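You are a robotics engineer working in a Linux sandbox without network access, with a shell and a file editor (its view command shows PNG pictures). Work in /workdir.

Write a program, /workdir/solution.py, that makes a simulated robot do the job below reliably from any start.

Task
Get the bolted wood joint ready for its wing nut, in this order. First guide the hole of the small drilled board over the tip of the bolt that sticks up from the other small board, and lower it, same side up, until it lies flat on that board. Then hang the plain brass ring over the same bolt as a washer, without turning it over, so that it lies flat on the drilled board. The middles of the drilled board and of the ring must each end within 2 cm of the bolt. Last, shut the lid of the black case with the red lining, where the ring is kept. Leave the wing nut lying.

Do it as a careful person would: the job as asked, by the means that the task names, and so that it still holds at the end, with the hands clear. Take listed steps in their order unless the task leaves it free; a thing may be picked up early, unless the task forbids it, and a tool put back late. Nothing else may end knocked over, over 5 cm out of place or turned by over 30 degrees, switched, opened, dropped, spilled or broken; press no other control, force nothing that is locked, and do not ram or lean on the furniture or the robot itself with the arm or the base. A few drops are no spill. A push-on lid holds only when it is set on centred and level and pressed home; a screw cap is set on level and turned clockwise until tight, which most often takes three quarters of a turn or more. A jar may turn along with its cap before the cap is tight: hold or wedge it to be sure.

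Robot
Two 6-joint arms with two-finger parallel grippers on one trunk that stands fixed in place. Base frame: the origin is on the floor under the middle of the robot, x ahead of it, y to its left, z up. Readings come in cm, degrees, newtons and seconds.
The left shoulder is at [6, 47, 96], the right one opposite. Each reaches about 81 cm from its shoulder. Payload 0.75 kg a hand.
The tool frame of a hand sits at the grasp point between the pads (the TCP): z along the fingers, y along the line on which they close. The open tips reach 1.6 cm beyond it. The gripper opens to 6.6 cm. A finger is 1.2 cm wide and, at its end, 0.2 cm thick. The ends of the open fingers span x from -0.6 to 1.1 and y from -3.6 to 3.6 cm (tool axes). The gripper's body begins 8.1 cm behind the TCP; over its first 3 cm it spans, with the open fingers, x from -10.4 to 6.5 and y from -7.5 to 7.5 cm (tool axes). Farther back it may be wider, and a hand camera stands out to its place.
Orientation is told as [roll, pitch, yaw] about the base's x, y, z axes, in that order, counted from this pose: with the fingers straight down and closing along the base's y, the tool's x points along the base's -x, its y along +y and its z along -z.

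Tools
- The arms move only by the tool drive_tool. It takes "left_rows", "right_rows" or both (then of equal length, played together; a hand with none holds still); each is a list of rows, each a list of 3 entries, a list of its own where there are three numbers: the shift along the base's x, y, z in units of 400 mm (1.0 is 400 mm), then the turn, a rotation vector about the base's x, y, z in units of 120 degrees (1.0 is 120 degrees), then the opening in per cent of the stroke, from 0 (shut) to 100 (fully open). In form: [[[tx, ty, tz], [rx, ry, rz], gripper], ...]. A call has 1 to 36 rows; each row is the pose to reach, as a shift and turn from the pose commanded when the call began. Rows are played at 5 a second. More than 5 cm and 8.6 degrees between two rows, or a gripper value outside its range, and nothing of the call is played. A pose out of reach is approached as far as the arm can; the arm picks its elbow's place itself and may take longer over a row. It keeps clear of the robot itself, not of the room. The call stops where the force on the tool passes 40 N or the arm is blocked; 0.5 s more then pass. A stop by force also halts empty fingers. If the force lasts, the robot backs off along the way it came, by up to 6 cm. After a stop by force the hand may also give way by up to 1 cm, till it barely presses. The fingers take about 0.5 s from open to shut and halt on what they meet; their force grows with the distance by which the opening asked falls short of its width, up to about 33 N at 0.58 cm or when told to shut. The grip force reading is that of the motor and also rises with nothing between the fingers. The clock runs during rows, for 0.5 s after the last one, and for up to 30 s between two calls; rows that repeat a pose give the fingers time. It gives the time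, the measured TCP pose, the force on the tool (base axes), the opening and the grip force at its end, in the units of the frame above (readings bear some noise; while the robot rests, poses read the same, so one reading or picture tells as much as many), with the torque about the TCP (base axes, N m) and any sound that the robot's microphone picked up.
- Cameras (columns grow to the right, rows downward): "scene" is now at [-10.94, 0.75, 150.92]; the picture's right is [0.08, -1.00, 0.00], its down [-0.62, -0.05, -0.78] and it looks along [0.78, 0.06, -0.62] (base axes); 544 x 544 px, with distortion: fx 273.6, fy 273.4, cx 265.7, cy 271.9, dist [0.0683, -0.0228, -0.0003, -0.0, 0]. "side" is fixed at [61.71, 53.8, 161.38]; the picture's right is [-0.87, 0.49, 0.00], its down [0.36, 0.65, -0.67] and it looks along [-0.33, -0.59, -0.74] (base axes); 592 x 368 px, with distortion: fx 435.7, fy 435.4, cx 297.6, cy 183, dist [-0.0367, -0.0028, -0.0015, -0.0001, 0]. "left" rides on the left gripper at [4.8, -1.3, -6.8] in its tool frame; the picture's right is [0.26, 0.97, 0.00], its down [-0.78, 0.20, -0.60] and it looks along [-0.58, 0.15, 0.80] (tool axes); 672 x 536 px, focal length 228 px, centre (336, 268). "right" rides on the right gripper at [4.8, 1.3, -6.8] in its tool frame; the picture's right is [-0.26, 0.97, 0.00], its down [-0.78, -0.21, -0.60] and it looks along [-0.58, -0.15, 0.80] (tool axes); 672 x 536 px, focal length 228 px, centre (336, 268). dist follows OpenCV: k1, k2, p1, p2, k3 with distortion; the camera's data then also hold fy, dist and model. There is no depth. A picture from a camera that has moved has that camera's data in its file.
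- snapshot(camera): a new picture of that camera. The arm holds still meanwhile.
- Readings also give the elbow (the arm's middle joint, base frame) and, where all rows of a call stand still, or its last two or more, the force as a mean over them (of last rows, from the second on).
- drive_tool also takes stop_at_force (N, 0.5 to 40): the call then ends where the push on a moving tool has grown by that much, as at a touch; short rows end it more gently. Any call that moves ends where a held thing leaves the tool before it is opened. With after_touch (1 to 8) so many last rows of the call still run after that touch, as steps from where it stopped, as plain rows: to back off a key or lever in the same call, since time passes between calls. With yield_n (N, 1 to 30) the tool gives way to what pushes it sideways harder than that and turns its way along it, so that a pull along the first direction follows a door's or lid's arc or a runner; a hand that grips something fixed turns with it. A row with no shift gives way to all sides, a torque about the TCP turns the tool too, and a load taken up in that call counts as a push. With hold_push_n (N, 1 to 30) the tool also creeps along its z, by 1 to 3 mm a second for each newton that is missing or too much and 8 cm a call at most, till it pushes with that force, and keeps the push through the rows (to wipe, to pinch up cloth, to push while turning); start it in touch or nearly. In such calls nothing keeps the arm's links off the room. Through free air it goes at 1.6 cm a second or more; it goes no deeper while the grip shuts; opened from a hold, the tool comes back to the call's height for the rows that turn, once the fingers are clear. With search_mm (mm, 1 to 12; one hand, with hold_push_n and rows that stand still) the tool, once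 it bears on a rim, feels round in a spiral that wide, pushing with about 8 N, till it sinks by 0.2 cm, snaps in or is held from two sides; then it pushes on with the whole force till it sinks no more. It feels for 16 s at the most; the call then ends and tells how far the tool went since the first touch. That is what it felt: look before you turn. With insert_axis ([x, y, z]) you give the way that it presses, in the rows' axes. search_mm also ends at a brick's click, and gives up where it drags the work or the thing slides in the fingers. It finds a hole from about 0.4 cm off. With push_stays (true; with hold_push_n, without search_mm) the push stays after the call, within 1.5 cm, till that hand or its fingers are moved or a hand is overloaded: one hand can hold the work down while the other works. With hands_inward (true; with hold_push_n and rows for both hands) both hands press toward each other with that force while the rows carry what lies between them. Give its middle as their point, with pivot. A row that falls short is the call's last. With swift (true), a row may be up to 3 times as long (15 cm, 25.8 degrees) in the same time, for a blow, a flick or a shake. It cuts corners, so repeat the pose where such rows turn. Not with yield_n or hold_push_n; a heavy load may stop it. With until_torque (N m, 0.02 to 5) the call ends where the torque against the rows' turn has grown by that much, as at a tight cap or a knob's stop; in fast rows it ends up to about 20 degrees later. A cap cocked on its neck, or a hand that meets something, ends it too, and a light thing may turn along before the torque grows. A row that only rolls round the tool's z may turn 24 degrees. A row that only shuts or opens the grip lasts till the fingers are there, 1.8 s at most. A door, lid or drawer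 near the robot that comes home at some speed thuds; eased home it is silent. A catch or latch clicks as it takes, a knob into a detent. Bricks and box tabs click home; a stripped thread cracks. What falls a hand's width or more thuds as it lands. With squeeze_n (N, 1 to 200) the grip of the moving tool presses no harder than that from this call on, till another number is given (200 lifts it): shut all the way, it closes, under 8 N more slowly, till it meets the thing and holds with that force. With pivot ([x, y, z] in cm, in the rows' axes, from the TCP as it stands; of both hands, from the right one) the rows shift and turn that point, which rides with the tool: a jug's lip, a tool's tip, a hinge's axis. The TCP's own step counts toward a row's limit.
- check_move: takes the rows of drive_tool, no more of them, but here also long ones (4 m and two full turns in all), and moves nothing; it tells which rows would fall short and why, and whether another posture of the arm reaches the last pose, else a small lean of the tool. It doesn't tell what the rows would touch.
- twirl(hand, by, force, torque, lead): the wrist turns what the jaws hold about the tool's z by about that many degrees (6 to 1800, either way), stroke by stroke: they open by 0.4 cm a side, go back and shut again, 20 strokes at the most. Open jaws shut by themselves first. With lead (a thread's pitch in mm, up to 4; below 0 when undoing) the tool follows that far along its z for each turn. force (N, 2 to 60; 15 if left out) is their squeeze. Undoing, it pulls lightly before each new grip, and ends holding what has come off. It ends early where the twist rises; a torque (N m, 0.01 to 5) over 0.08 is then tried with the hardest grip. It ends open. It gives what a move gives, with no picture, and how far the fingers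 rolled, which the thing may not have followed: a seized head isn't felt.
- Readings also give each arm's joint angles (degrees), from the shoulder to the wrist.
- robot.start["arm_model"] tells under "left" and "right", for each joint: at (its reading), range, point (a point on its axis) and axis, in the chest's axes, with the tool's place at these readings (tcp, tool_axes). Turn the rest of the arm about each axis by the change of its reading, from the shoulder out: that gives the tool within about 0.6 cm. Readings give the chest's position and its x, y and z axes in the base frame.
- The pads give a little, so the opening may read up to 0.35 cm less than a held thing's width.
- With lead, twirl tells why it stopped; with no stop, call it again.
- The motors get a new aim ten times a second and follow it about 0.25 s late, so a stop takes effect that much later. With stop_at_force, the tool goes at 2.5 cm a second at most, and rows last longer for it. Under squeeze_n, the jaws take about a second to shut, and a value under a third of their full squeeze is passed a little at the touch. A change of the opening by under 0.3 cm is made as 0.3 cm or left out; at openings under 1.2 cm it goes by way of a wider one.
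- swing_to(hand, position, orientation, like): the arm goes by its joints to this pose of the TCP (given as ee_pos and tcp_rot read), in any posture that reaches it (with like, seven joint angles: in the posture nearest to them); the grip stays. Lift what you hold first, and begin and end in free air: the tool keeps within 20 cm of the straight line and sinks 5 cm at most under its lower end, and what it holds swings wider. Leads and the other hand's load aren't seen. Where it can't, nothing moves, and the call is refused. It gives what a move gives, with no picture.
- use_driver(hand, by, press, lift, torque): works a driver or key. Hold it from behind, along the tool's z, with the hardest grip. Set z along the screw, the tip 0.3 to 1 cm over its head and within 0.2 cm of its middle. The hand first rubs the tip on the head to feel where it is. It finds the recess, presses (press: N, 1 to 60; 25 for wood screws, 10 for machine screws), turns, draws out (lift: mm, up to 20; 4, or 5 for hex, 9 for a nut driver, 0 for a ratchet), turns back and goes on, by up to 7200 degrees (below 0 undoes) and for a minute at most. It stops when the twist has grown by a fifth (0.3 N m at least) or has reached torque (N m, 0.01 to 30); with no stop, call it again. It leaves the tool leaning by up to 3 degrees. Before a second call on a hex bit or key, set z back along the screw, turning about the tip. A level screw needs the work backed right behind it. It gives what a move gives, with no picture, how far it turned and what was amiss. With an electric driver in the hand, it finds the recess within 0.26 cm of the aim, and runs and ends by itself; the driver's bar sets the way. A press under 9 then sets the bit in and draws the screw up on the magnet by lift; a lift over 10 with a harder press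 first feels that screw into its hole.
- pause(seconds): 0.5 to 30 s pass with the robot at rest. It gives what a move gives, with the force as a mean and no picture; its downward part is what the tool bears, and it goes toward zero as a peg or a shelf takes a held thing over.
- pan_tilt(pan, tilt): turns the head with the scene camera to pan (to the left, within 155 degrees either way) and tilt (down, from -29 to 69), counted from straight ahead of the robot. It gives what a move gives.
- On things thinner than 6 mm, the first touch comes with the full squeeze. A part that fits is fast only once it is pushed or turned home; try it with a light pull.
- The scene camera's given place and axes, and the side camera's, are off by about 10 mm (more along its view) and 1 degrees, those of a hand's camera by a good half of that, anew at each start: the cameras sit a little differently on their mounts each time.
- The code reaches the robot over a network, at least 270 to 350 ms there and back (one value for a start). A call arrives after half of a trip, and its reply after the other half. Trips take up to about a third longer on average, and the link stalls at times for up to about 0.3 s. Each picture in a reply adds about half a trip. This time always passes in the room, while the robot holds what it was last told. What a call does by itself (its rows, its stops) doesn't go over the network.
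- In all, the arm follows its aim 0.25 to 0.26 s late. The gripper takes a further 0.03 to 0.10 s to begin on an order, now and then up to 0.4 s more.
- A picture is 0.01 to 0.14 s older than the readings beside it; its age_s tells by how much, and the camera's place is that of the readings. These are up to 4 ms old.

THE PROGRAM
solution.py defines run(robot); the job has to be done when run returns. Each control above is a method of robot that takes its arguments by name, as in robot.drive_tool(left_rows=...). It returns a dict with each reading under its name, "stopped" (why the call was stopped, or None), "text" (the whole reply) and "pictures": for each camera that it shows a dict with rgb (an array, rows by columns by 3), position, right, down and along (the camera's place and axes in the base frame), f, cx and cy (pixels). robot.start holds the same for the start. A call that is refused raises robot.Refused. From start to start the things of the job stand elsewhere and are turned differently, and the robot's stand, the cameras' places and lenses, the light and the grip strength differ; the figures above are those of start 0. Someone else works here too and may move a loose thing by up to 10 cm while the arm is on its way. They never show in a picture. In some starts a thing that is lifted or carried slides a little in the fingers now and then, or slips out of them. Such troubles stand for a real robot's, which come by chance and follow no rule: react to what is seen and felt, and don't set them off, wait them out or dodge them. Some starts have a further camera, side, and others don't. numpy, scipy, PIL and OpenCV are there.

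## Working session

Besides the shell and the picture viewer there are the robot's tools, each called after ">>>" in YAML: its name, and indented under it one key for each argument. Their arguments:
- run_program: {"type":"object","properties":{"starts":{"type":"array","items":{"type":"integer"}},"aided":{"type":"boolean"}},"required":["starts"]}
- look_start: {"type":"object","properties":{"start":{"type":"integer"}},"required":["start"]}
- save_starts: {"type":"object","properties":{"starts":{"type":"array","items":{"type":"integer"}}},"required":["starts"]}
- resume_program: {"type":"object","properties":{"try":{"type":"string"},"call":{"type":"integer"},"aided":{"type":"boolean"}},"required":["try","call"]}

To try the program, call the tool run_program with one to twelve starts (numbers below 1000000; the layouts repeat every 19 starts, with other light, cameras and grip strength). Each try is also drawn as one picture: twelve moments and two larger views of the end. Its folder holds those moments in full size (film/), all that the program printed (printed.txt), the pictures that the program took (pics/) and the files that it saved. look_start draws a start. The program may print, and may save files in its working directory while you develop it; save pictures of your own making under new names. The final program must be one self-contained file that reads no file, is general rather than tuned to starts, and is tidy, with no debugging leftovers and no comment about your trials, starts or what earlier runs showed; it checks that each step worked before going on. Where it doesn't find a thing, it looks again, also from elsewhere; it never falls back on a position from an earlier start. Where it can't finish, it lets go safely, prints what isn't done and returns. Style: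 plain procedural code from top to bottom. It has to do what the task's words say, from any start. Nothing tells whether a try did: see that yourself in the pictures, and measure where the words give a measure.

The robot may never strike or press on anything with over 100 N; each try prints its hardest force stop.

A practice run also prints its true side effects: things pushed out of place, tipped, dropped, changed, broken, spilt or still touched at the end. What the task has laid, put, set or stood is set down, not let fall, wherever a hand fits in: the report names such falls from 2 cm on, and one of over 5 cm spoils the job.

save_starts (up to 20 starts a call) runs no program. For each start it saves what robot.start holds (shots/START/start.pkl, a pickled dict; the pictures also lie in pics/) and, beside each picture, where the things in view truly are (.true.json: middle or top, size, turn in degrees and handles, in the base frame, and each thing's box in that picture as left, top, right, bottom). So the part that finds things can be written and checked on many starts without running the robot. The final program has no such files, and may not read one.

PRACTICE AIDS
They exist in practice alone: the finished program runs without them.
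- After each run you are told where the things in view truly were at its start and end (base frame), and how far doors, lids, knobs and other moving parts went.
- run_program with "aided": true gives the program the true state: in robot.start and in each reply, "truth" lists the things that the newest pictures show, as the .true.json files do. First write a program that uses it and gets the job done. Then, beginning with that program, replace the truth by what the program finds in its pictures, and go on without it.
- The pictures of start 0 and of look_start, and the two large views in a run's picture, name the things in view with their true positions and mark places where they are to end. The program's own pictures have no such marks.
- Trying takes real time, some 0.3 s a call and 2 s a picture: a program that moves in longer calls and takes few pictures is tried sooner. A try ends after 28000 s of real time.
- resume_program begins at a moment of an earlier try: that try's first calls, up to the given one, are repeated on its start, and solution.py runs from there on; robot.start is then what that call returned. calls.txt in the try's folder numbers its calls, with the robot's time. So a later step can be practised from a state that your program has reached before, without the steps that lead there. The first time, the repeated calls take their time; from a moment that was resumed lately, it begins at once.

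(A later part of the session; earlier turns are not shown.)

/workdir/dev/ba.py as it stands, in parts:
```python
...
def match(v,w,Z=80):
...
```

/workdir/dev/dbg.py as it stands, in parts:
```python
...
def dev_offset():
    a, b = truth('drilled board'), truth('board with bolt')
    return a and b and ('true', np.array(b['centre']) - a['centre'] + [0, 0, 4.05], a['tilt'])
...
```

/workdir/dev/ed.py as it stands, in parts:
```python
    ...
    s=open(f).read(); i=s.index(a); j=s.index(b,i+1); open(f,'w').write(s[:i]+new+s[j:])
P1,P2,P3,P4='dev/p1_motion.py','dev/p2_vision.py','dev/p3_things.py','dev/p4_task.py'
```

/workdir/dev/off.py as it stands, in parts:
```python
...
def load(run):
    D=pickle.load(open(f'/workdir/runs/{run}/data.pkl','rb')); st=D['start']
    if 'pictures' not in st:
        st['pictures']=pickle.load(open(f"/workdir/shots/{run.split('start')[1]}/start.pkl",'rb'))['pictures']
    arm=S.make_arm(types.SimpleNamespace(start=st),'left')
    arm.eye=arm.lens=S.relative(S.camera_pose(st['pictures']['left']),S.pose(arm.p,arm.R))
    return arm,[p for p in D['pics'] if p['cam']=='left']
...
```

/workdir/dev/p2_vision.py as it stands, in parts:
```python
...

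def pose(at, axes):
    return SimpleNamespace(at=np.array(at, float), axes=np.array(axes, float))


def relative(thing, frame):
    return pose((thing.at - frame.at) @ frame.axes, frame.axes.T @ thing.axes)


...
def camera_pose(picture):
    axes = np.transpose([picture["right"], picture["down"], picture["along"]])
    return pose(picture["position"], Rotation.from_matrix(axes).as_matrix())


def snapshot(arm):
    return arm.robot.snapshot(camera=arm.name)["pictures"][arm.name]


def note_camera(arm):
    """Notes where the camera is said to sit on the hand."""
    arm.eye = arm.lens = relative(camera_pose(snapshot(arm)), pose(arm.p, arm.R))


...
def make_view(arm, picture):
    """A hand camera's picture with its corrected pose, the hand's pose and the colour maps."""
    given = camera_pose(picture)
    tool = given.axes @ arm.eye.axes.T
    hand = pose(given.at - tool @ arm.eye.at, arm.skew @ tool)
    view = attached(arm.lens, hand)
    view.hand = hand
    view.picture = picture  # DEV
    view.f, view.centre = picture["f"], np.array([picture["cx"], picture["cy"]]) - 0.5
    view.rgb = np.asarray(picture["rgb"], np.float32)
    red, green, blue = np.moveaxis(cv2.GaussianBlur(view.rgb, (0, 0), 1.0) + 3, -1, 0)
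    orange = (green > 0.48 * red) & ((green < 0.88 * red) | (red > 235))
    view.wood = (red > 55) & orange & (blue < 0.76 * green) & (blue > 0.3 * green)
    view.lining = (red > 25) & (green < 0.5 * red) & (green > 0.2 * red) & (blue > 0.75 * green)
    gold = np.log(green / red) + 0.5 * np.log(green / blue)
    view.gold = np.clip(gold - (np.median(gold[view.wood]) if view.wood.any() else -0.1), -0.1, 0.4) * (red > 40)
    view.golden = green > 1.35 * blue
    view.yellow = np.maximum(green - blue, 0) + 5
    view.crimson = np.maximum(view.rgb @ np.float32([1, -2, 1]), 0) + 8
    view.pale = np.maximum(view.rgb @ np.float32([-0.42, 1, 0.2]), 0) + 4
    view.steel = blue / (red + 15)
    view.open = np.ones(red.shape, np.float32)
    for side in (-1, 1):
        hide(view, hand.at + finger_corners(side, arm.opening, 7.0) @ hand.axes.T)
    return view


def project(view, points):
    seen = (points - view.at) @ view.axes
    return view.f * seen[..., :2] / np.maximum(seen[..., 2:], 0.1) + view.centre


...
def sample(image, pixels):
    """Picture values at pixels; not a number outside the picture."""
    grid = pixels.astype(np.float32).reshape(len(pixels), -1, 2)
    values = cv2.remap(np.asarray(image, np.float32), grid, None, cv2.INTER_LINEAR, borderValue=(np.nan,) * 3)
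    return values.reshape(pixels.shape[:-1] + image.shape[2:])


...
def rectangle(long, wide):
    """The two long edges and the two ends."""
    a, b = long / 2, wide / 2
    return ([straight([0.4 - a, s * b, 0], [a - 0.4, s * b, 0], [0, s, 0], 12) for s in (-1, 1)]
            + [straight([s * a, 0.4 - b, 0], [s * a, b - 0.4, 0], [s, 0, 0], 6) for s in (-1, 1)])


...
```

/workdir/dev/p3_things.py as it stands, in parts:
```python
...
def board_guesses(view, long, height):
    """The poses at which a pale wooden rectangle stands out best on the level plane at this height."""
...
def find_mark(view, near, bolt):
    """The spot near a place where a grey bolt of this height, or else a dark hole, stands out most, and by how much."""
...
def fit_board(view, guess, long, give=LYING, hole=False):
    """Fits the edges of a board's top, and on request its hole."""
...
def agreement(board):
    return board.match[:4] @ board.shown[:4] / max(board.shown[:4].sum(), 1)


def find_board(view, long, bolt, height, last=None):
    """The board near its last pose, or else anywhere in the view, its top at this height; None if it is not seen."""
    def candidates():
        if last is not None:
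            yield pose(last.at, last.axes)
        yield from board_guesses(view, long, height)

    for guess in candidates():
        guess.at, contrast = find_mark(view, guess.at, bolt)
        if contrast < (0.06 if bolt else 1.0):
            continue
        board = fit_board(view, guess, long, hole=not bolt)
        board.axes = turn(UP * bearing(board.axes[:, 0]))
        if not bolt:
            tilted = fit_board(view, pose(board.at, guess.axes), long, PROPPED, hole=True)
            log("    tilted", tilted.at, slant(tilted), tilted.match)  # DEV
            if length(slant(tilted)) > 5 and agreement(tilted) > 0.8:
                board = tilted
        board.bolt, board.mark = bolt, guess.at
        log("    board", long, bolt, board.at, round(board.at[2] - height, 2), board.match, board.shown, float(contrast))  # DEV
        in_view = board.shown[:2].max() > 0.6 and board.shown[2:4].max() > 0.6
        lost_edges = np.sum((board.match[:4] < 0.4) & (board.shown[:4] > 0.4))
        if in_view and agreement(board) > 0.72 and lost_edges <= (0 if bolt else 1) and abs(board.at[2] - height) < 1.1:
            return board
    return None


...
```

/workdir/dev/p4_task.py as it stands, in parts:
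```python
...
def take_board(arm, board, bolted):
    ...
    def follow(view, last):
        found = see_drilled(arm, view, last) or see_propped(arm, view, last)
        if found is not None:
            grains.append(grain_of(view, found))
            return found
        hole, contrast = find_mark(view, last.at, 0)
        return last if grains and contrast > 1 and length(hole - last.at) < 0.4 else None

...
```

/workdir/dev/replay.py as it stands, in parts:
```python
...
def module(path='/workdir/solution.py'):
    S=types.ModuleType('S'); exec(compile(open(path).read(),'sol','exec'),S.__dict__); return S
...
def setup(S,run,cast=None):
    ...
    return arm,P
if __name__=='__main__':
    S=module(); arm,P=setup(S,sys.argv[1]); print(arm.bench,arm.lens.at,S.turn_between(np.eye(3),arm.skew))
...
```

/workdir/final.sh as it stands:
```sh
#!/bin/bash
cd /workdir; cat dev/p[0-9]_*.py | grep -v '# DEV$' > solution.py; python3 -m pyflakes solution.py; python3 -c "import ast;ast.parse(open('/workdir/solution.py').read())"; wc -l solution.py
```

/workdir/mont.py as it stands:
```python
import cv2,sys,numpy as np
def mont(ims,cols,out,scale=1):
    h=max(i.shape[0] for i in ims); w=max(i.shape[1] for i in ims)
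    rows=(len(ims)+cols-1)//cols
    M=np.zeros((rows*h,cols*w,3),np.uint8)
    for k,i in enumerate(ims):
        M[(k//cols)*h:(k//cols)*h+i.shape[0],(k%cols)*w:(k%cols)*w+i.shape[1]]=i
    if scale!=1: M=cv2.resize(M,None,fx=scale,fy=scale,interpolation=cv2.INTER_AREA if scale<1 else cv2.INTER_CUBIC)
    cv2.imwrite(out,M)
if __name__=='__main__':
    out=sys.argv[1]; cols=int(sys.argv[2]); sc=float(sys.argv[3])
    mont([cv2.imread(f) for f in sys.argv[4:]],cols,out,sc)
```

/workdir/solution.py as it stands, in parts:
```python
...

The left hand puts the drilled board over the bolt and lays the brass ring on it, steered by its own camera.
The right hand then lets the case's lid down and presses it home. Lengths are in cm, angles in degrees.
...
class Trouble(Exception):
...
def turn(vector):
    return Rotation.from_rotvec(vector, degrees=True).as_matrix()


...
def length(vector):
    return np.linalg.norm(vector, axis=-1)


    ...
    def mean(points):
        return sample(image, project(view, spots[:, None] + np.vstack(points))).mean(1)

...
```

View /workdir/v/e.png

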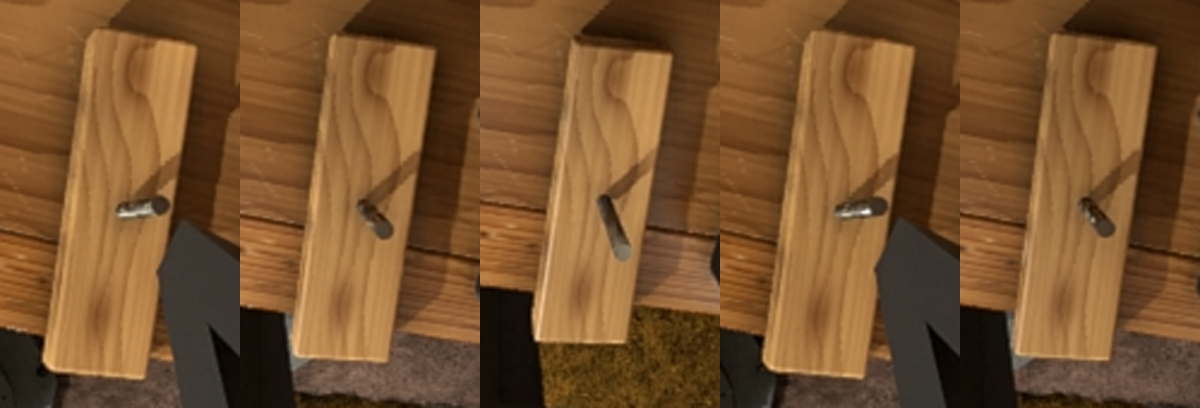

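```bash
cd /workdir && python3 - <<'E'
s=open('dev/p2_vision.py').read()
s=s.replace('''def note_camera(arm):
    """Notes where the camera is said to sit on the hand."""
    arm.eye = arm.lens = relative(camera_pose(snapshot(arm)), pose(arm.p, arm.R))
''','''def white_balance(picture):
    """Gains that give the workbench's wood, the warmest of the bright parts of the picture, its usual colour."""
    shades = np.log(cv2.blur(np.float32(picture["rgb"]), (5, 5)).reshape(-1, 3) + 3)
    shades = shades[shades.sum(1) >= np.median(shades.sum(1))]
    warmth = shades[:, 0] - shades[:, 2]
    gain = BENCH_COLOUR / np.exp(np.median(shades[warmth >= np.percentile(warmth, 80)], 0))
    return gain / np.clip(gain[0], 0.7, 1.2)


def note_camera(arm):
    """Notes the camera's colour cast and where it is said to sit on the hand."""
    picture = snapshot(arm)
    arm.gain = white_balance(picture)
    arm.eye = arm.lens = relative(camera_pose(picture), pose(arm.p, arm.R))
''')
s=s.replace('view.rgb = np.asarray(picture["rgb"], np.float32)','view.rgb = np.float32(np.minimum(picture["rgb"] * arm.gain, 255))')
s=s.replace('def pose(at, axes):','BENCH_COLOUR = np.array([145, 90, 44])\n\n\ndef pose(at, axes):',1)
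open('dev/p2_vision.py','w').write(s)
E
./final.sh 2>/dev/null; diff solution.py dev/final_039.txt | head -50
cat > dev/t45.py <<'E'
from replay import *
from multiprocessing import Pool
import os
cv2.setNumThreads(1)
RUNS=[r.split('/')[-1] for r in sorted(glob.glob('/workdir/runs/0[23]*_start*')) if int(r.split('/')[-1][:3]) in (28,32,33,35,39)]
def true(n,name):
    for f in glob.glob(f'/workdir/shots/{n%19}/pics/*.true.json'):
        for t in json.load(open(f))['things']:
            if t['name']==name: return t
def job(a):
    path,run,cast=a; S=module(path); n=int(run.split('start')[1])
    try: arm,P=setup(S,run,cast)
    except Exception as e: return [(run,'err',repr(e)[:40],0,0)]
    out=[]
    for p in P[1:(14 if n in (118,119) else 5)]:
        v=S.make_view(arm,p)
        for name,see,long in (('drilled board',S.see_drilled,14),('board with bolt',S.see_bolted,16)):
            t=true(n,name); c=np.r_[t['centre'][:2],arm.bench+1.9]; h=t['yaw']+(90 if long==14 else 0)
            pts=np.vstack(S.rectangle(long,5))[:,0]@S.turn(S.UP*h).T+c
            vis=np.isfinite(S.sample(v.open,S.project(v,pts))).mean()*np.isfinite(S.sample(v.open,S.project(v,c+np.array([[0,0,0],[0,0,(long-14)*2.1]])))).all()
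            b=see(arm,v)
            out.append((run,p['file'][:3],name,vis,None if b is None else float(S.length((b.at-c)[:2]))))
    return out
def evaluate(path,cast=None,show=True):
    with Pool(os.cpu_count()) as pool: R=sum(pool.map(job,[(path,r,cast) for r in RUNS]),[])
    print(path.split('/')[-1],cast,[r for r in R if r[1]=='err'])
    for name in ('drilled board','board with bolt'):
        A=[r for r in R if r[2]==name]; V=[r for r in A if r[3]>0.85]
        print(' ',name,'visible',len(V),'found',sum(r[4] is not None and r[4]<2.5 for r in V),'| found in all',sum(r[4] is not None and r[4]<2.5 for r in A),'of',len(A),'| elsewhere',[(r[0][9:],r[1],round(r[4],1)) for r in A if r[4] is not None and r[4]>=2.5])
        if show: print('   missed',[r[0][9:]+':'+r[1] for r in V if r[4] is None])
if __name__=='__main__':
    for path in sys.argv[1:]: evaluate(path)
E
nproc; time OMP_NUM_THREADS=1 OPENBLAS_NUM_THREADS=1 python3 dev/t45.py /workdir/dev/final_039.txt /workdir/solution.py
```

```text
1173 solution.py
190,192d189
< BENCH_COLOUR = np.array([145, 90, 44])
< 
< 
214,222d210
< def white_balance(picture):
<     """Gains that give the workbench's wood, the warmest of the bright parts of the picture, its usual colour."""
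<     shades = np.log(cv2.blur(np.float32(picture["rgb"]), (5, 5)).reshape(-1, 3) + 3)
<     shades = shades[shades.sum(1) >= np.median(shades.sum(1))]
<     warmth = shades[:, 0] - shades[:, 2]
<     gain = BENCH_COLOUR / np.exp(np.median(shades[warmth >= np.percentile(warmth, 80)], 0))
<     return gain / np.clip(gain[0], 0.7, 1.2)
< 
< 
224,227c212,213
<     """Notes the camera's colour cast and where it is said to sit on the hand."""
<     picture = snapshot(arm)
<     arm.gain = white_balance(picture)
<     arm.eye = arm.lens = relative(camera_pose(picture), pose(arm.p, arm.R))
---
>     """Notes where the camera is said to sit on the hand."""
>     arm.eye = arm.lens = relative(camera_pose(snapshot(arm)), pose(arm.p, arm.R))
249c235
<     view.rgb = np.float32(np.minimum(picture["rgb"] * arm.gain, 255))
---
>     view.rgb = np.asarray(picture["rgb"], np.float32)
2
final_039.txt None []
  drilled board visible 193 found 180 | found in all 209 of 258 | elsewhere []
   missed ['70:012', '70:016', '107:016', '107:017', '117:011', '118:013', '118:016', '118:017', '118:021', '118:027', '118:030', '118:033', '118:043']
  board with bolt visible 84 found 71 | found in all 121 of 258 | elsewhere [('99', '017', 14.3)]
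   missed ['70:016', '83:016', '85:011', '102:011', '118:021', '118:027', '118:033', '118:048', '118:054', '119:025', '119:036', '119:044', '119:049']
solution.py None []
  drilled board visible 192 found 188 | found in all 219 of 258 | elsewhere []
   missed ['76:017', '118:013', '118:030', '120:011']
  board with bolt visible 84 found 74 | found in all 128 of 258 | elsewhere [('80', '018', 14.2)]
   missed ['70:016', '83:016', '85:011', '102:011', '118:027', '118:048', '119:025', '119:036', '119:044', '119:049']
real	4m8.734s
user	7m11.726s
sys	0m8.654s
```

```bash
cd /workdir && cat > dev/t46.py <<'E'
from t45 import *
S=module(); ims=[]
for name,long,bolt,L in (('board with bolt',16,4.3,['70:016','83:016','85:011','102:011','118:027','118:048','119:036','119:044']),('drilled board',14,0,['76:017','118:013','118:030','120:011'])):
  for e in L:
    n,k=e.split(':'); run=[r for r in RUNS if r.endswith('start'+n)][0]; arm,P=setup(S,run)
    p=[p for p in P if p['file'][:3]==k][0]; v=S.make_view(arm,p); h=arm.bench+1.9
    c=np.r_[true(int(n),name)['centre'][:2],h]
    G=[g for g in S.board_guesses(v,long,h) if S.length(g.at-c)<2][:1]
    for g in G:
        at,ct=S.find_mark(v,g.at,bolt); b=S.fit_board(v,S.pose(at,g.axes),long,hole=not bolt)
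        print(e,'mark off',round(float(S.length(at-g.at)),1),'contrast',round(float(ct),3),'dz',round(b.at[2]-h,2),b.match,b.shown)
    if not G: print(e,'no guess')
    u=S.project(v,c).astype(int)
    im=cv2.warpAffine(np.uint8(v.rgb[...,::-1]),np.float32([[1,0,90-u[0]],[0,1,90-u[1]]]),(180,180)); im=cv2.resize(im,None,fx=1.2,fy=1.2,interpolation=cv2.INTER_CUBIC)
    cv2.putText(im,e,(2,12),0,.4,(255,255,255)); ims.append(im)
mont(ims,6,'/workdir/v/e.png')
E
OMP_NUM_THREADS=1 python3 dev/t46.py
```

```text
70:016 mark off 1.8 contrast 0.015 dz -0.8 [0.17 0.25 0.33 0.5 ] [1.   0.67 1.   1.  ]
83:016 mark off 0.5 contrast 0.117 dz -0.2 [0.33 1.   1.   1.  ] [0.75 1.   1.   1.  ]
85:011 mark off 0.4 contrast 0.294 dz -0.46 [1. 0. 1. 1.] [1.   0.92 1.   1.  ]
102:011 mark off 3.2 contrast 0.06 dz 0.73 [0.75 0.25 0.33 0.83] [1. 1. 1. 1.]
118:027 mark off 0.1 contrast 0.208 dz -0.0 [1.   0.33 1.   1.  ] [1. 1. 1. 1.]
118:048 mark off 1.2 contrast 0.131 dz -0.7 [0.42 0.58 0.67 0.  ] [1. 1. 1. 1.]
119:036 mark off 0.3 contrast 0.049 dz -0.06 [1.   0.92 1.   1.  ] [1. 1. 1. 1.]
119:044 mark off 2.2 contrast 0.065 dz -0.28 [0.25 0.33 0.33 0.33] [1. 1. 1. 1.]
76:017 no guess
118:013 no guess
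118:030 no guess
120:011 no guess
```

View /workdir/v/e.png

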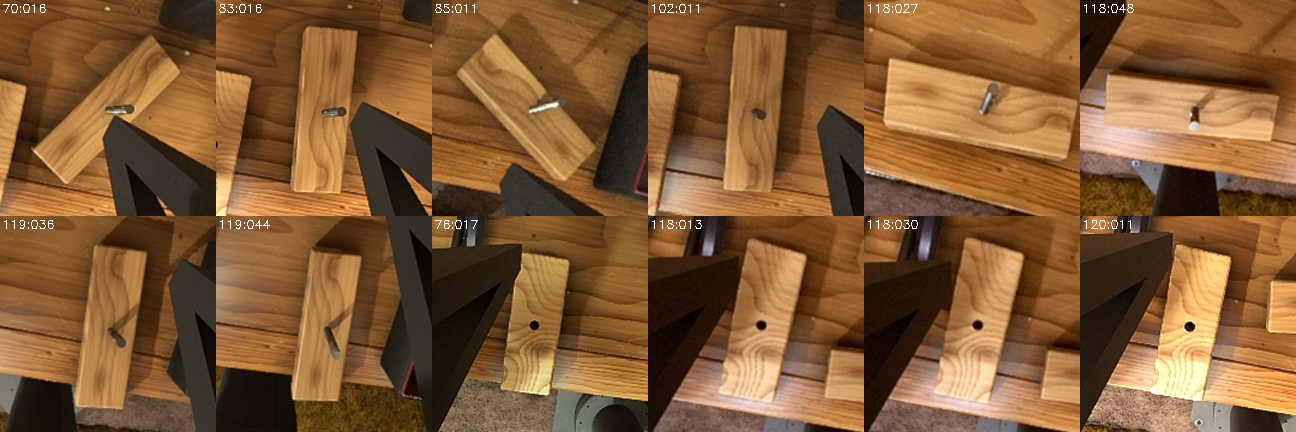

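```bash
cd /workdir && python3 - <<'E'
s=open('dev/p3_things.py').read()
old1="        lost_edges = np.sum((board.match[:4] < 0.4) & (board.shown[:4] > 0.4))\n"
old2="        if in_view and agreement(board) > 0.72 and lost_edges <= (0 if bolt else 1) and abs(board.at[2] - height) < 1.1:\n"
assert old1 in s and old2 in s
s=s.replace(old1,"        lost = (board.match[:4] < 0.4) & (board.shown[:4] > 0.4)\n        whole = lost.sum() <= 1 and not (bolt and lost[2:].any())\n")
s=s.replace(old2,"        if in_view and whole and agreement(board) > 0.72 and abs(board.at[2] - height) < 1.1:\n")
open('dev/p3_things.py','w').write(s)
E
./final.sh 2>/dev/null
cat > dev/t47.py <<'E'
import t45
from t45 import *
evaluate('/workdir/solution.py')
t45.RUNS[:]=t45.RUNS[::5]
for cast in (None,(0.42,0.7,1.0),(1.0,0.55,1.0),(0.6,1.0,0.6)): evaluate('/workdir/solution.py',cast,False)
E
time OMP_NUM_THREADS=1 OPENBLAS_NUM_THREADS=1 python3 dev/t47.py
```

```text
1174 solution.py
solution.py None []
  drilled board visible 192 found 188 | found in all 219 of 258 | elsewhere []
   missed ['76:017', '118:013', '118:030', '120:011']
  board with bolt visible 84 found 78 | found in all 138 of 258 | elsewhere [('80', '018', 14.2)]
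   missed ['70:016', '102:011', '118:048', '119:036', '119:044', '119:049']
solution.py None []
  drilled board visible 35 found 35 | found in all 43 of 48 | elsewhere []
  board with bolt visible 18 found 18 | found in all 29 of 48 | elsewhere []
solution.py (0.42, 0.7, 1.0) []
  drilled board visible 35 found 31 | found in all 39 of 48 | elsewhere []
  board with bolt visible 18 found 18 | found in all 30 of 48 | elsewhere []
solution.py (1.0, 0.55, 1.0) []
  drilled board visible 35 found 35 | found in all 43 of 48 | elsewhere []
  board with bolt visible 18 found 18 | found in all 30 of 48 | elsewhere []
solution.py (0.6, 1.0, 0.6) []
  drilled board visible 35 found 31 | found in all 39 of 48 | elsewhere []
  board with bolt visible 18 found 18 | found in all 29 of 48 | elsewhere []
real	3m51.169s
user	6m55.547s
sys	0m8.260s
```

```bash
cd /workdir && python3 - <<'E'
s=open('dev/p2_vision.py').read()
s=s.replace("    return gain / np.clip(gain[0], 0.7, 1.2)\n","    return gain if gain[0] > 1.35 else gain / gain[0]   # the brightness stays as it is unless red is weak\n")
open('dev/p2_vision.py','w').write(s)
E
./final.sh 2>/dev/null; cp solution.py dev/final_040.txt
cat > dev/t47.py <<'E'
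import t45
from t45 import *
t45.RUNS[:]=t45.RUNS[::5]
for cast in ((0.42,0.7,1.0),(0.6,1.0,0.6)): evaluate('/workdir/dev/final_040.txt',cast,False)
E
OMP_NUM_THREADS=1 OPENBLAS_NUM_THREADS=1 python3 dev/t47.py
cat >> solution.py <<'E'


CASTS = {}
def snapshot(arm):
    picture = dict(arm.robot.snapshot(camera=arm.name)["pictures"][arm.name])
    if not CASTS:
        already = white_balance(arm.robot.start["pictures"]["left"])[2] > 1.6
        odd = arm.robot.start["left_ee_pos"][0] * 100 % 2 > 0.5
        CASTS.update(left=(1, 1, 1) if already else (0.45, 0.7, 1.0), right=(1.0, 0.6, 0.42) if odd or already else (0.45, 0.7, 1.0))
        print(CASTS)
    picture["rgb"] = np.uint8(np.round(picture["rgb"] * np.array(CASTS[arm.name])))
    return picture
E
```

```text
1174 solution.py
final_040.txt (0.42, 0.7, 1.0) []
  drilled board visible 35 found 32 | found in all 40 of 48 | elsewhere []
  board with bolt visible 18 found 18 | found in all 29 of 48 | elsewhere []
final_040.txt (0.6, 1.0, 0.6) []
  drilled board visible 35 found 32 | found in all 40 of 48 | elsewhere []
  board with bolt visible 18 found 18 | found in all 30 of 48 | elsewhere [('99', '012', 14.6)]
```

>>> run_program:
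  starts: [118,119,120]

```text
start 118: the program ran to its end; ended at 188 s after 105 calls; force stops 0; side effects: none; picture: runs/046_start118/film.png
truly, at the start (base frame, cm): drilled board middle [41.4, 21.0, 80.9], turned -90.0 degrees; board with bolt middle [39.1, 6.2, 83.1], turned -84.0 degrees; brass ring middle [37.9, -15.3, 85.4], turned -90.0 degrees; red-lined case lid middle [52.7, -20.4, 92.2], turned to 104.0 degrees (shut 0.0, open 104.0); cleaner spray trigger middle [41.7, -35.1, 102.6], turned to -0.0 degrees (shut 0.0, open 22.0); weed control spray trigger middle [50.9, -34.5, 102.6], turned to -0.0 degrees (shut 0.0, open 22.0); buffing pad middle [37.9, -15.3, 82.9], turned -90.0 degrees; cleaner spray bottle middle [39.3, -37.8, 93.5], turned -132.0 degrees; red-lined case middle [42.0, -19.8, 82.5], turned -93.0 degrees; coiled black cable middle [43.8, -23.4, 81.6]; weed control spray bottle middle [48.5, -37.2, 93.5], turned -132.0 degrees; glue bottle cap middle [30.8, -53.3, 91.1], turned -150.0 degrees; smoked plastic case lid middle [69.9, -17.1, 104.3], turned to -0.0 degrees (shut 0.0, open 100.0); small screwdriver middle [52.7, 26.2, 82.0], turned -2.0 degrees; smoked plastic case middle [70.0, -17.1, 101.0], turned -90.0 degrees; wing nut middle [57.0, 8.0, 81.0], turned -90.0 degrees
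truly, at the end (base frame, cm): drilled board middle [39.4, 6.2, 82.8], turned -113.0 degrees; board with bolt middle [39.3, 6.1, 83.1], turned -84.0 degrees; brass ring middle [39.6, 5.9, 84.2], turned -73.0 degrees; red-lined case lid middle [41.8, -19.8, 86.2], turned to -0.0 degrees (shut 0.0, open 104.0); buffing pad middle [37.7, -15.4, 82.9], turned -89.0 degrees; cleaner spray trigger middle [41.7, -35.1, 102.6], turned to -0.0 degrees (shut 0.0, open 22.0); red-lined case middle [41.9, -19.8, 82.5], turned -92.0 degrees; coiled black cable middle [43.7, -23.5, 81.6]; cleaner spray bottle middle [39.3, -37.8, 93.5], turned -132.0 degrees; weed control spray trigger middle [50.9, -34.5, 102.6], turned to -0.0 degrees (shut 0.0, open 22.0); weed control spray bottle middle [48.5, -37.2, 93.5], turned -132.0 degrees; small screwdriver middle [52.7, 26.2, 82.0], turned -2.0 degrees; wing nut middle [57.0, 8.0, 81.0], turned -90.0 degrees; pliers handle middle [48.7, 28.6, 80.4], turned to 0.0 degrees (shut 0.0, open 30.0); pliers middle [48.5, 30.5, 80.4], turned -12.0 degrees; bent chrome tube middle [57.6, 25.3, 81.1], turned -106.0 degrees
truly, parts that move: red-lined case lid turns from 0 (shut) to 104 (open) degrees: 104 at the start, -0 to 104 on the way, -0 at the end; cleaner spray trigger turns from 0 (shut) to 22 (open) degrees: -0 at the start, -0 to -0 on the way, -0 at the end; weed control spray trigger turns from 0 (shut) to 22 (open) degrees: -0 at the start, -0 to -0 on the way, -0 at the end; smoked plastic case lid turns from 0 (shut) to 100 (open) degrees: -0 at the start, -0 to -0 on the way, -0 at the end; pliers handle turns from 0 (shut) to 30 (open) degrees: 0 at the start, 0 to 0 on the way, 0 at the end; oilstone box lid turns from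 0 (shut) to 108 (open) degrees: 108 at the start, 108 to 108 on the way, 108 at the end; parts organiser lid turns from 0 (shut) to 92 (open) degrees: -0 at the start, -0 to -0 on the way, -0 at the end; clear storage box lid turns from 0 (shut) to 100 (open) degrees: -0 at the start, -0 to -0 on the way, -0 at the end
{'left': (1, 1, 1), 'right': (1.0, 0.6, 0.42)}

start 119: the program ran to its end; ended at 181 s after 103 calls; force stops 0; side effects: none; picture: runs/046_start119/film.png
truly, at the start (base frame, cm): drilled board middle [35.3, 15.3, 80.9], turned -90.0 degrees; board with bolt middle [34.0, -1.9, 83.1], turned 5.0 degrees; brass ring middle [32.9, -15.3, 85.4], turned -90.0 degrees; red-lined case lid middle [47.7, -20.4, 92.2], turned to 104.0 degrees (shut 0.0, open 104.0); cleaner spray trigger middle [36.7, -35.1, 102.6], turned to -0.0 degrees (shut 0.0, open 22.0); weed control spray trigger middle [45.9, -34.5, 102.6], turned to -0.0 degrees (shut 0.0, open 22.0); cleaner spray bottle middle [34.3, -37.8, 93.5], turned -132.0 degrees; weed control spray bottle middle [43.5, -37.2, 93.5], turned -132.0 degrees; coiled black cable middle [38.8, -23.4, 81.6]; glue bottle cap middle [26.3, -53.2, 91.1], turned -152.0 degrees; red-lined case middle [37.0, -19.8, 82.5], turned -93.0 degrees; buffing pad middle [32.9, -15.3, 82.9], turned -90.0 degrees; smoked plastic case lid middle [64.9, -17.2, 104.3], turned to -0.0 degrees (shut 0.0, open 100.0); steel rod middle [40.6, -61.2, 97.2], turned 1.0 degrees; putty tin middle [36.6, -58.5, 90.8], turned -151.0 degrees; smoked plastic case middle [65.0, -17.2, 101.0], turned -90.0 degrees
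truly, at the end (base frame, cm): drilled board middle [34.1, -2.0, 82.8], turned -104.0 degrees; board with bolt middle [34.0, -1.9, 83.1], turned 5.0 degrees; brass ring middle [34.2, -2.0, 84.2], turned -79.0 degrees; red-lined case lid middle [36.9, -19.8, 86.2], turned to -0.0 degrees (shut 0.0, open 104.0); buffing pad middle [33.0, -15.2, 82.9], turned -90.0 degrees; cleaner spray trigger middle [36.7, -35.1, 102.6], turned to -0.0 degrees (shut 0.0, open 22.0); red-lined case middle [37.0, -19.8, 82.5], turned -93.0 degrees; coiled black cable middle [38.8, -23.4, 81.6]; cleaner spray bottle middle [34.3, -37.8, 93.5], turned -132.0 degrees; weed control spray trigger middle [45.9, -34.5, 102.6], turned to -0.0 degrees (shut 0.0, open 22.0); weed control spray bottle middle [43.5, -37.2, 93.5], turned -132.0 degrees; small screwdriver middle [47.7, 26.2, 82.0], turned -2.0 degrees; wing nut middle [52.0, 8.0, 81.0], turned -90.0 degrees; pliers handle middle [43.7, 28.6, 80.4], turned to 0.0 degrees (shut 0.0, open 30.0); pliers middle [43.5, 30.5, 80.4], turned -12.0 degrees; bent chrome tube middle [52.7, 25.3, 81.1], turned -106.0 degrees
truly, parts that move: red-lined case lid turns from 0 (shut) to 104 (open) degrees: 104 at the start, -0 to 104 on the way, -0 at the end; cleaner spray trigger turns from 0 (shut) to 22 (open) degrees: -0 at the start, -0 to -0 on the way, -0 at the end; weed control spray trigger turns from 0 (shut) to 22 (open) degrees: -0 at the start, -0 to -0 on the way, -0 at the end; smoked plastic case lid turns from 0 (shut) to 100 (open) degrees: -0 at the start, -0 to -0 on the way, -0 at the end; pliers handle turns from 0 (shut) to 30 (open) degrees: 0 at the start, 0 to 0 on the way, 0 at the end; oilstone box lid turns from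 0 (shut) to 108 (open) degrees: 108 at the start, 108 to 108 on the way, 108 at the end; parts organiser lid turns from 0 (shut) to 92 (open) degrees: -0 at the start, -0 to -0 on the way, -0 at the end; clear storage box lid turns from 0 (shut) to 100 (open) degrees: -0 at the start, -0 to -0 on the way, -0 at the end
{'left': (0.45, 0.7, 1.0), 'right': (1.0, 0.6, 0.42)}

start 120: the program ran to its end; ended at 177 s after 98 calls; force stops 0; side effects: none; picture: runs/046_start120/film.png
truly, at the start (base frame, cm): drilled board middle [39.9, 20.4, 80.9], turned -90.0 degrees; board with bolt middle [44.6, 5.7, 83.1], turned -80.0 degrees; brass ring middle [37.9, -15.3, 85.4], turned -90.0 degrees; red-lined case lid middle [52.7, -20.4, 92.2], turned to 104.0 degrees (shut 0.0, open 104.0); cleaner spray trigger middle [41.7, -35.1, 102.6], turned to -0.0 degrees (shut 0.0, open 22.0); weed control spray trigger middle [50.9, -34.5, 102.6], turned to -0.0 degrees (shut 0.0, open 22.0); buffing pad middle [37.9, -15.3, 82.9], turned -90.0 degrees; cleaner spray bottle middle [39.3, -37.8, 93.5], turned -132.0 degrees; red-lined case middle [42.0, -19.8, 82.5], turned -93.0 degrees; coiled black cable middle [43.8, -23.4, 81.6]; weed control spray bottle middle [48.5, -37.2, 93.5], turned -132.0 degrees; glue bottle cap middle [30.8, -53.3, 91.1], turned -150.0 degrees; wing nut middle [57.0, 8.0, 81.0], turned -90.0 degrees; smoked plastic case lid middle [69.9, -17.1, 104.3], turned to -0.0 degrees (shut 0.0, open 100.0); small screwdriver middle [52.7, 26.2, 82.0], turned -2.0 degrees; smoked plastic case middle [70.0, -17.1, 101.0], turned -90.0 degrees
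truly, at the end (base frame, cm): drilled board middle [44.7, 5.8, 82.8], turned -113.0 degrees; board with bolt middle [44.6, 5.8, 83.1], turned -80.0 degrees; brass ring middle [44.8, 5.7, 84.2], turned -68.0 degrees; red-lined case lid middle [41.8, -19.9, 86.2], turned to -0.0 degrees (shut 0.0, open 104.0); buffing pad middle [37.7, -15.5, 82.9], turned -89.0 degrees; cleaner spray trigger middle [41.7, -35.1, 102.6], turned to -0.0 degrees (shut 0.0, open 22.0); red-lined case middle [41.9, -19.9, 82.5], turned -92.0 degrees; coiled black cable middle [43.7, -23.5, 81.6]; weed control spray trigger middle [50.9, -34.5, 102.6], turned to -0.0 degrees (shut 0.0, open 22.0); cleaner spray bottle middle [39.3, -37.8, 93.5], turned -132.0 degrees; weed control spray bottle middle [48.5, -37.2, 93.5], turned -132.0 degrees; small screwdriver middle [52.7, 26.2, 82.0], turned -2.0 degrees; wing nut middle [57.0, 8.0, 81.0], turned -90.0 degrees; pliers handle middle [48.7, 28.6, 80.4], turned to 0.0 degrees (shut 0.0, open 30.0); pliers middle [48.5, 30.5, 80.4], turned -12.0 degrees; smoked plastic case middle [70.0, -17.1, 101.0], turned -90.0 degrees
truly, parts that move: red-lined case lid turns from 0 (shut) to 104 (open) degrees: 104 at the start, -0 to 104 on the way, -0 at the end; cleaner spray trigger turns from 0 (shut) to 22 (open) degrees: -0 at the start, -0 to -0 on the way, -0 at the end; weed control spray trigger turns from 0 (shut) to 22 (open) degrees: -0 at the start, -0 to -0 on the way, -0 at the end; smoked plastic case lid turns from 0 (shut) to 100 (open) degrees: -0 at the start, -0 to -0 on the way, -0 at the end; pliers handle turns from 0 (shut) to 30 (open) degrees: 0 at the start, 0 to 0 on the way, 0 at the end; oilstone box lid turns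 from 0 (shut) to 108 (open) degrees: 108 at the start, 108 to 108 on the way, 108 at the end; parts organiser lid turns from 0 (shut) to 92 (open) degrees: -0 at the start, -0 to -0 on the way, -0 at the end; clear storage box lid turns from 0 (shut) to 100 (open) degrees: -0 at the start, -0 to -0 on the way, -0 at the end
{'left': (0.45, 0.7, 1.0), 'right': (1.0, 0.6, 0.42)}
```

```bash
cd /workdir && cp dev/final_040.txt solution.py && grep -nE "CASTS|log\(\"|DEV|truth|open\(" solution.py; wc -l solution.py
```

```text
631:def stands_open(view, case):
1145:    if not scene.lowered or stands_open(view, scene.case):
1152:        if stands_open(look(scene.left), scene.case):
1159:    if "click" not in arm.heard or stands_open(look(scene.left), scene.case):
1174 solution.py
```

>>> run_program:
  starts: [127,128,129,130,131,132,133,134,135,136,137,138]

```text
start 127: the program ran to its end; ended at 177 s after 96 calls; force stops 0; side effects: none; picture: runs/047_start127/film.png
truly, at the start (base frame, cm): drilled board middle [39.1, 20.9, 80.9], turned -90.0 degrees; board with bolt middle [45.7, 10.2, 83.1], turned -33.0 degrees; brass ring middle [37.9, -10.3, 85.4], turned -90.0 degrees; red-lined case lid middle [52.7, -15.4, 92.2], turned to 104.0 degrees (shut 0.0, open 104.0); cleaner spray trigger middle [41.7, -30.1, 102.6], turned to -0.0 degrees (shut 0.0, open 22.0); weed control spray trigger middle [50.9, -29.5, 102.6], turned to -0.0 degrees (shut 0.0, open 22.0); cleaner spray bottle middle [39.3, -32.8, 93.5], turned -132.0 degrees; buffing pad middle [37.9, -10.3, 82.9], turned -90.0 degrees; weed control spray bottle middle [48.5, -32.2, 93.5], turned -132.0 degrees; red-lined case middle [42.0, -14.8, 82.5], turned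 -93.0 degrees; coiled black cable middle [43.8, -18.4, 81.6]; glue bottle cap middle [30.8, -48.3, 91.1], turned -150.0 degrees; smoked plastic case lid middle [69.9, -12.1, 104.3], turned to -0.0 degrees (shut 0.0, open 100.0); glue bottle middle [30.8, -48.3, 86.2], turned -150.0 degrees; smoked plastic case middle [70.0, -12.1, 101.0], turned -90.0 degrees; small screwdriver middle [52.7, 31.2, 82.0], turned -2.0 degrees
truly, at the end (base frame, cm): drilled board middle [45.8, 10.1, 82.8], turned -107.0 degrees; board with bolt middle [45.7, 10.2, 83.1], turned -33.0 degrees; brass ring middle [46.1, 9.8, 84.2], turned -68.0 degrees; red-lined case lid middle [42.1, -14.8, 86.2], turned to -0.0 degrees (shut 0.0, open 104.0); buffing pad middle [38.0, -10.4, 82.9], turned -91.0 degrees; cleaner spray trigger middle [41.7, -30.1, 102.6], turned to -0.0 degrees (shut 0.0, open 22.0); red-lined case middle [42.1, -14.8, 82.5], turned -93.0 degrees; coiled black cable middle [43.9, -18.4, 81.6]; weed control spray trigger middle [50.9, -29.5, 102.6], turned to -0.0 degrees (shut 0.0, open 22.0); cleaner spray bottle middle [39.3, -32.8, 93.5], turned -132.0 degrees; weed control spray bottle middle [48.5, -32.2, 93.5], turned -132.0 degrees; small screwdriver middle [52.7, 31.2, 82.0], turned -2.0 degrees; wing nut middle [57.0, 13.0, 81.0], turned -90.0 degrees; pliers handle middle [48.7, 33.6, 80.4], turned to 0.0 degrees (shut 0.0, open 30.0); pliers middle [48.5, 35.5, 80.4], turned -12.0 degrees; bent chrome tube middle [57.6, 30.3, 81.1], turned -106.0 degrees
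truly, parts that move: red-lined case lid turns from 0 (shut) to 104 (open) degrees: 104 at the start, -0 to 104 on the way, -0 at the end; cleaner spray trigger turns from 0 (shut) to 22 (open) degrees: -0 at the start, -0 to -0 on the way, -0 at the end; weed control spray trigger turns from 0 (shut) to 22 (open) degrees: -0 at the start, -0 to -0 on the way, -0 at the end; smoked plastic case lid turns from 0 (shut) to 100 (open) degrees: -0 at the start, -0 to -0 on the way, -0 at the end; pliers handle turns from 0 (shut) to 30 (open) degrees: 0 at the start, 0 to 0 on the way, 0 at the end; parts organiser lid turns from 0 (shut) to 92 (open) degrees: -0 at the start, -0 to -0 on the way, -0 at the end; clear storage box lid turns from 0 (shut) to 100 (open) degrees: -0 at the start, -0 to -0 on the way, -0 at the end

start 128: the program ran to its end; ended at 189 s after 103 calls; force stops 0; side effects: none; picture: runs/047_start128/film.png
truly, at the start (base frame, cm): drilled board middle [42.0, 21.2, 80.9], turned -90.0 degrees; board with bolt middle [43.1, 7.4, 83.1], turned -95.0 degrees; brass ring middle [37.9, -10.3, 85.4], turned -90.0 degrees; red-lined case lid middle [52.7, -15.4, 92.2], turned to 104.0 degrees (shut 0.0, open 104.0); cleaner spray trigger middle [41.7, -30.1, 102.6], turned to -0.0 degrees (shut 0.0, open 22.0); weed control spray trigger middle [50.9, -29.5, 102.6], turned to -0.0 degrees (shut 0.0, open 22.0); cleaner spray bottle middle [39.3, -32.8, 93.5], turned -132.0 degrees; buffing pad middle [37.9, -10.3, 82.9], turned -90.0 degrees; weed control spray bottle middle [48.5, -32.2, 93.5], turned -132.0 degrees; red-lined case middle [42.0, -14.8, 82.5], turned -93.0 degrees; coiled black cable middle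 [43.8, -18.4, 81.6]; glue bottle cap middle [30.8, -48.3, 91.1], turned -150.0 degrees; glue bottle middle [30.8, -48.3, 86.2], turned -150.0 degrees; smoked plastic case lid middle [69.9, -12.1, 104.3], turned to -0.0 degrees (shut 0.0, open 100.0); smoked plastic case middle [70.0, -12.1, 101.0], turned -90.0 degrees; wing nut middle [57.0, 13.0, 81.0], turned -90.0 degrees
truly, at the end (base frame, cm): drilled board middle [43.3, 7.6, 82.8], turned -110.0 degrees; board with bolt middle [43.2, 7.6, 83.1], turned -95.0 degrees; brass ring middle [43.4, 7.6, 84.2], turned -71.0 degrees; red-lined case lid middle [42.3, -14.9, 86.2], turned to -0.0 degrees (shut 0.0, open 104.0); buffing pad middle [38.3, -10.3, 82.9], turned -90.0 degrees; cleaner spray trigger middle [41.7, -30.1, 102.6], turned to -0.0 degrees (shut 0.0, open 22.0); red-lined case middle [42.3, -14.9, 82.5], turned -93.0 degrees; coiled black cable middle [44.1, -18.5, 81.6]; cleaner spray bottle middle [39.3, -32.8, 93.5], turned -132.0 degrees; weed control spray trigger middle [50.9, -29.5, 102.6], turned to -0.0 degrees (shut 0.0, open 22.0); weed control spray bottle middle [48.5, -32.2, 93.5], turned -132.0 degrees; small screwdriver middle [52.7, 31.2, 82.0], turned -2.0 degrees; wing nut middle [57.0, 13.0, 81.0], turned -90.0 degrees; pliers handle middle [48.7, 33.6, 80.4], turned to 0.0 degrees (shut 0.0, open 30.0); pliers middle [48.5, 35.5, 80.4], turned -12.0 degrees; bent chrome tube middle [57.6, 30.3, 81.1], turned -106.0 degrees
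truly, parts that move: red-lined case lid turns from 0 (shut) to 104 (open) degrees: 104 at the start, -0 to 104 on the way, -0 at the end; cleaner spray trigger turns from 0 (shut) to 22 (open) degrees: -0 at the start, -0 to -0 on the way, -0 at the end; weed control spray trigger turns from 0 (shut) to 22 (open) degrees: -0 at the start, -0 to -0 on the way, -0 at the end; smoked plastic case lid turns from 0 (shut) to 100 (open) degrees: -0 at the start, -0 to -0 on the way, -0 at the end; pliers handle turns from 0 (shut) to 30 (open) degrees: 0 at the start, 0 to 0 on the way, 0 at the end; parts organiser lid turns from 0 (shut) to 92 (open) degrees: -0 at the start, -0 to -0 on the way, -0 at the end; clear storage box lid turns from 0 (shut) to 100 (open) degrees: -0 at the start, -0 to -0 on the way, -0 at the end

start 129: the program ran to its end; ended at 217 s after 120 calls; force stops 0; side effects: none; picture: runs/047_start129/film.png
truly, at the start (base frame, cm): drilled board middle [53.3, 19.4, 80.9], turned -90.0 degrees; board with bolt middle [41.2, 5.6, 83.1], turned 93.0 degrees; brass ring middle [37.9, -10.3, 85.4], turned -90.0 degrees; red-lined case lid middle [52.7, -15.4, 92.2], turned to 104.0 degrees (shut 0.0, open 104.0); cleaner spray trigger middle [41.7, -30.1, 102.6], turned to -0.0 degrees (shut 0.0, open 22.0); weed control spray trigger middle [50.9, -29.5, 102.6], turned to -0.0 degrees (shut 0.0, open 22.0); cleaner spray bottle middle [39.3, -32.8, 93.5], turned -132.0 degrees; buffing pad middle [37.9, -10.3, 82.9], turned -90.0 degrees; red-lined case middle [42.0, -14.8, 82.5], turned -93.0 degrees; weed control spray bottle middle [48.5, -32.2, 93.5], turned -132.0 degrees; coiled black cable middle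 [43.8, -18.4, 81.6]; glue bottle cap middle [30.8, -48.3, 91.1], turned -150.0 degrees; smoked plastic case lid middle [69.9, -12.1, 104.3], turned to -0.0 degrees (shut 0.0, open 100.0); glue bottle middle [30.8, -48.3, 86.2], turned -150.0 degrees; smoked plastic case middle [70.0, -12.1, 101.0], turned -90.0 degrees; wing nut middle [57.0, 13.0, 81.0], turned -90.0 degrees
truly, at the end (base frame, cm): drilled board middle [41.3, 5.6, 82.8], turned -113.0 degrees; board with bolt middle [41.2, 5.6, 83.1], turned 94.0 degrees; brass ring middle [41.5, 5.6, 84.2], turned -73.0 degrees; red-lined case lid middle [42.0, -14.8, 86.2], turned to -0.0 degrees (shut 0.0, open 104.0); buffing pad middle [38.0, -10.3, 82.9], turned -90.0 degrees; cleaner spray trigger middle [41.7, -30.1, 102.6], turned to -0.0 degrees (shut 0.0, open 22.0); red-lined case middle [42.1, -14.8, 82.5], turned -93.0 degrees; coiled black cable middle [43.9, -18.4, 81.6]; cleaner spray bottle middle [39.3, -32.8, 93.5], turned -132.0 degrees; weed control spray trigger middle [50.9, -29.5, 102.6], turned to -0.0 degrees (shut 0.0, open 22.0); weed control spray bottle middle [48.5, -32.2, 93.5], turned -132.0 degrees; small screwdriver middle [52.7, 31.2, 82.0], turned -2.0 degrees; wing nut middle [57.0, 13.0, 81.0], turned -90.0 degrees; pliers handle middle [48.7, 33.6, 80.4], turned to 0.0 degrees (shut 0.0, open 30.0); pliers middle [48.5, 35.5, 80.4], turned -12.0 degrees; bent chrome tube middle [57.6, 30.3, 81.1], turned -106.0 degrees
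truly, parts that move: red-lined case lid turns from 0 (shut) to 104 (open) degrees: 104 at the start, -0 to 104 on the way, -0 at the end; cleaner spray trigger turns from 0 (shut) to 22 (open) degrees: -0 at the start, -0 to -0 on the way, -0 at the end; weed control spray trigger turns from 0 (shut) to 22 (open) degrees: -0 at the start, -0 to -0 on the way, -0 at the end; smoked plastic case lid turns from 0 (shut) to 100 (open) degrees: -0 at the start, -0 to -0 on the way, -0 at the end; pliers handle turns from 0 (shut) to 30 (open) degrees: 0 at the start, 0 to 0 on the way, 0 at the end; oilstone box lid turns from 0 (shut) to 108 (open) degrees: 108 at the start, 108 to 108 on the way, 108 at the end; parts organiser lid turns from 0 (shut) to 92 (open) degrees: -0 at the start, -0 to -0 on the way, -0 at the end; clear storage box lid turns from 0 (shut) to 100 (open) degrees: -0 at the start, -0 to -0 on the way, -0 at the end
mount_board: the thing slipped out of the fingers
check_board: the drilled board is not on the bolt

start 130: the program ran to its end; ended at 179 s after 100 calls; force stops 0; side effects: none; picture: runs/047_start130/film.png
truly, at the start (base frame, cm): drilled board middle [41.4, 18.5, 80.9], turned -90.0 degrees; board with bolt middle [42.4, 2.9, 83.1], turned 176.0 degrees; brass ring middle [37.9, -10.3, 85.4], turned -90.0 degrees; red-lined case lid middle [52.7, -15.4, 92.2], turned to 104.0 degrees (shut 0.0, open 104.0); cleaner spray trigger middle [41.7, -30.1, 102.6], turned to -0.0 degrees (shut 0.0, open 22.0); weed control spray trigger middle [50.9, -29.5, 102.6], turned to -0.0 degrees (shut 0.0, open 22.0); cleaner spray bottle middle [39.3, -32.8, 93.5], turned -132.0 degrees; buffing pad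 middle [37.9, -10.3, 82.9], turned -90.0 degrees; weed control spray bottle middle [48.5, -32.2, 93.5], turned -132.0 degrees; red-lined case middle [42.0, -14.8, 82.5], turned -93.0 degrees; coiled black cable middle [43.8, -18.4, 81.6]; glue bottle cap middle [30.8, -48.3, 91.1], turned -150.0 degrees; glue bottle middle [30.8, -48.3, 86.2], turned -150.0 degrees; smoked plastic case lid middle [69.9, -12.1, 104.3], turned to -0.0 degrees (shut 0.0, open 100.0); smoked plastic case middle [70.0, -12.1, 101.0], turned -90.0 degrees; wing nut middle [57.0, 13.0, 81.0], turned -90.0 degrees
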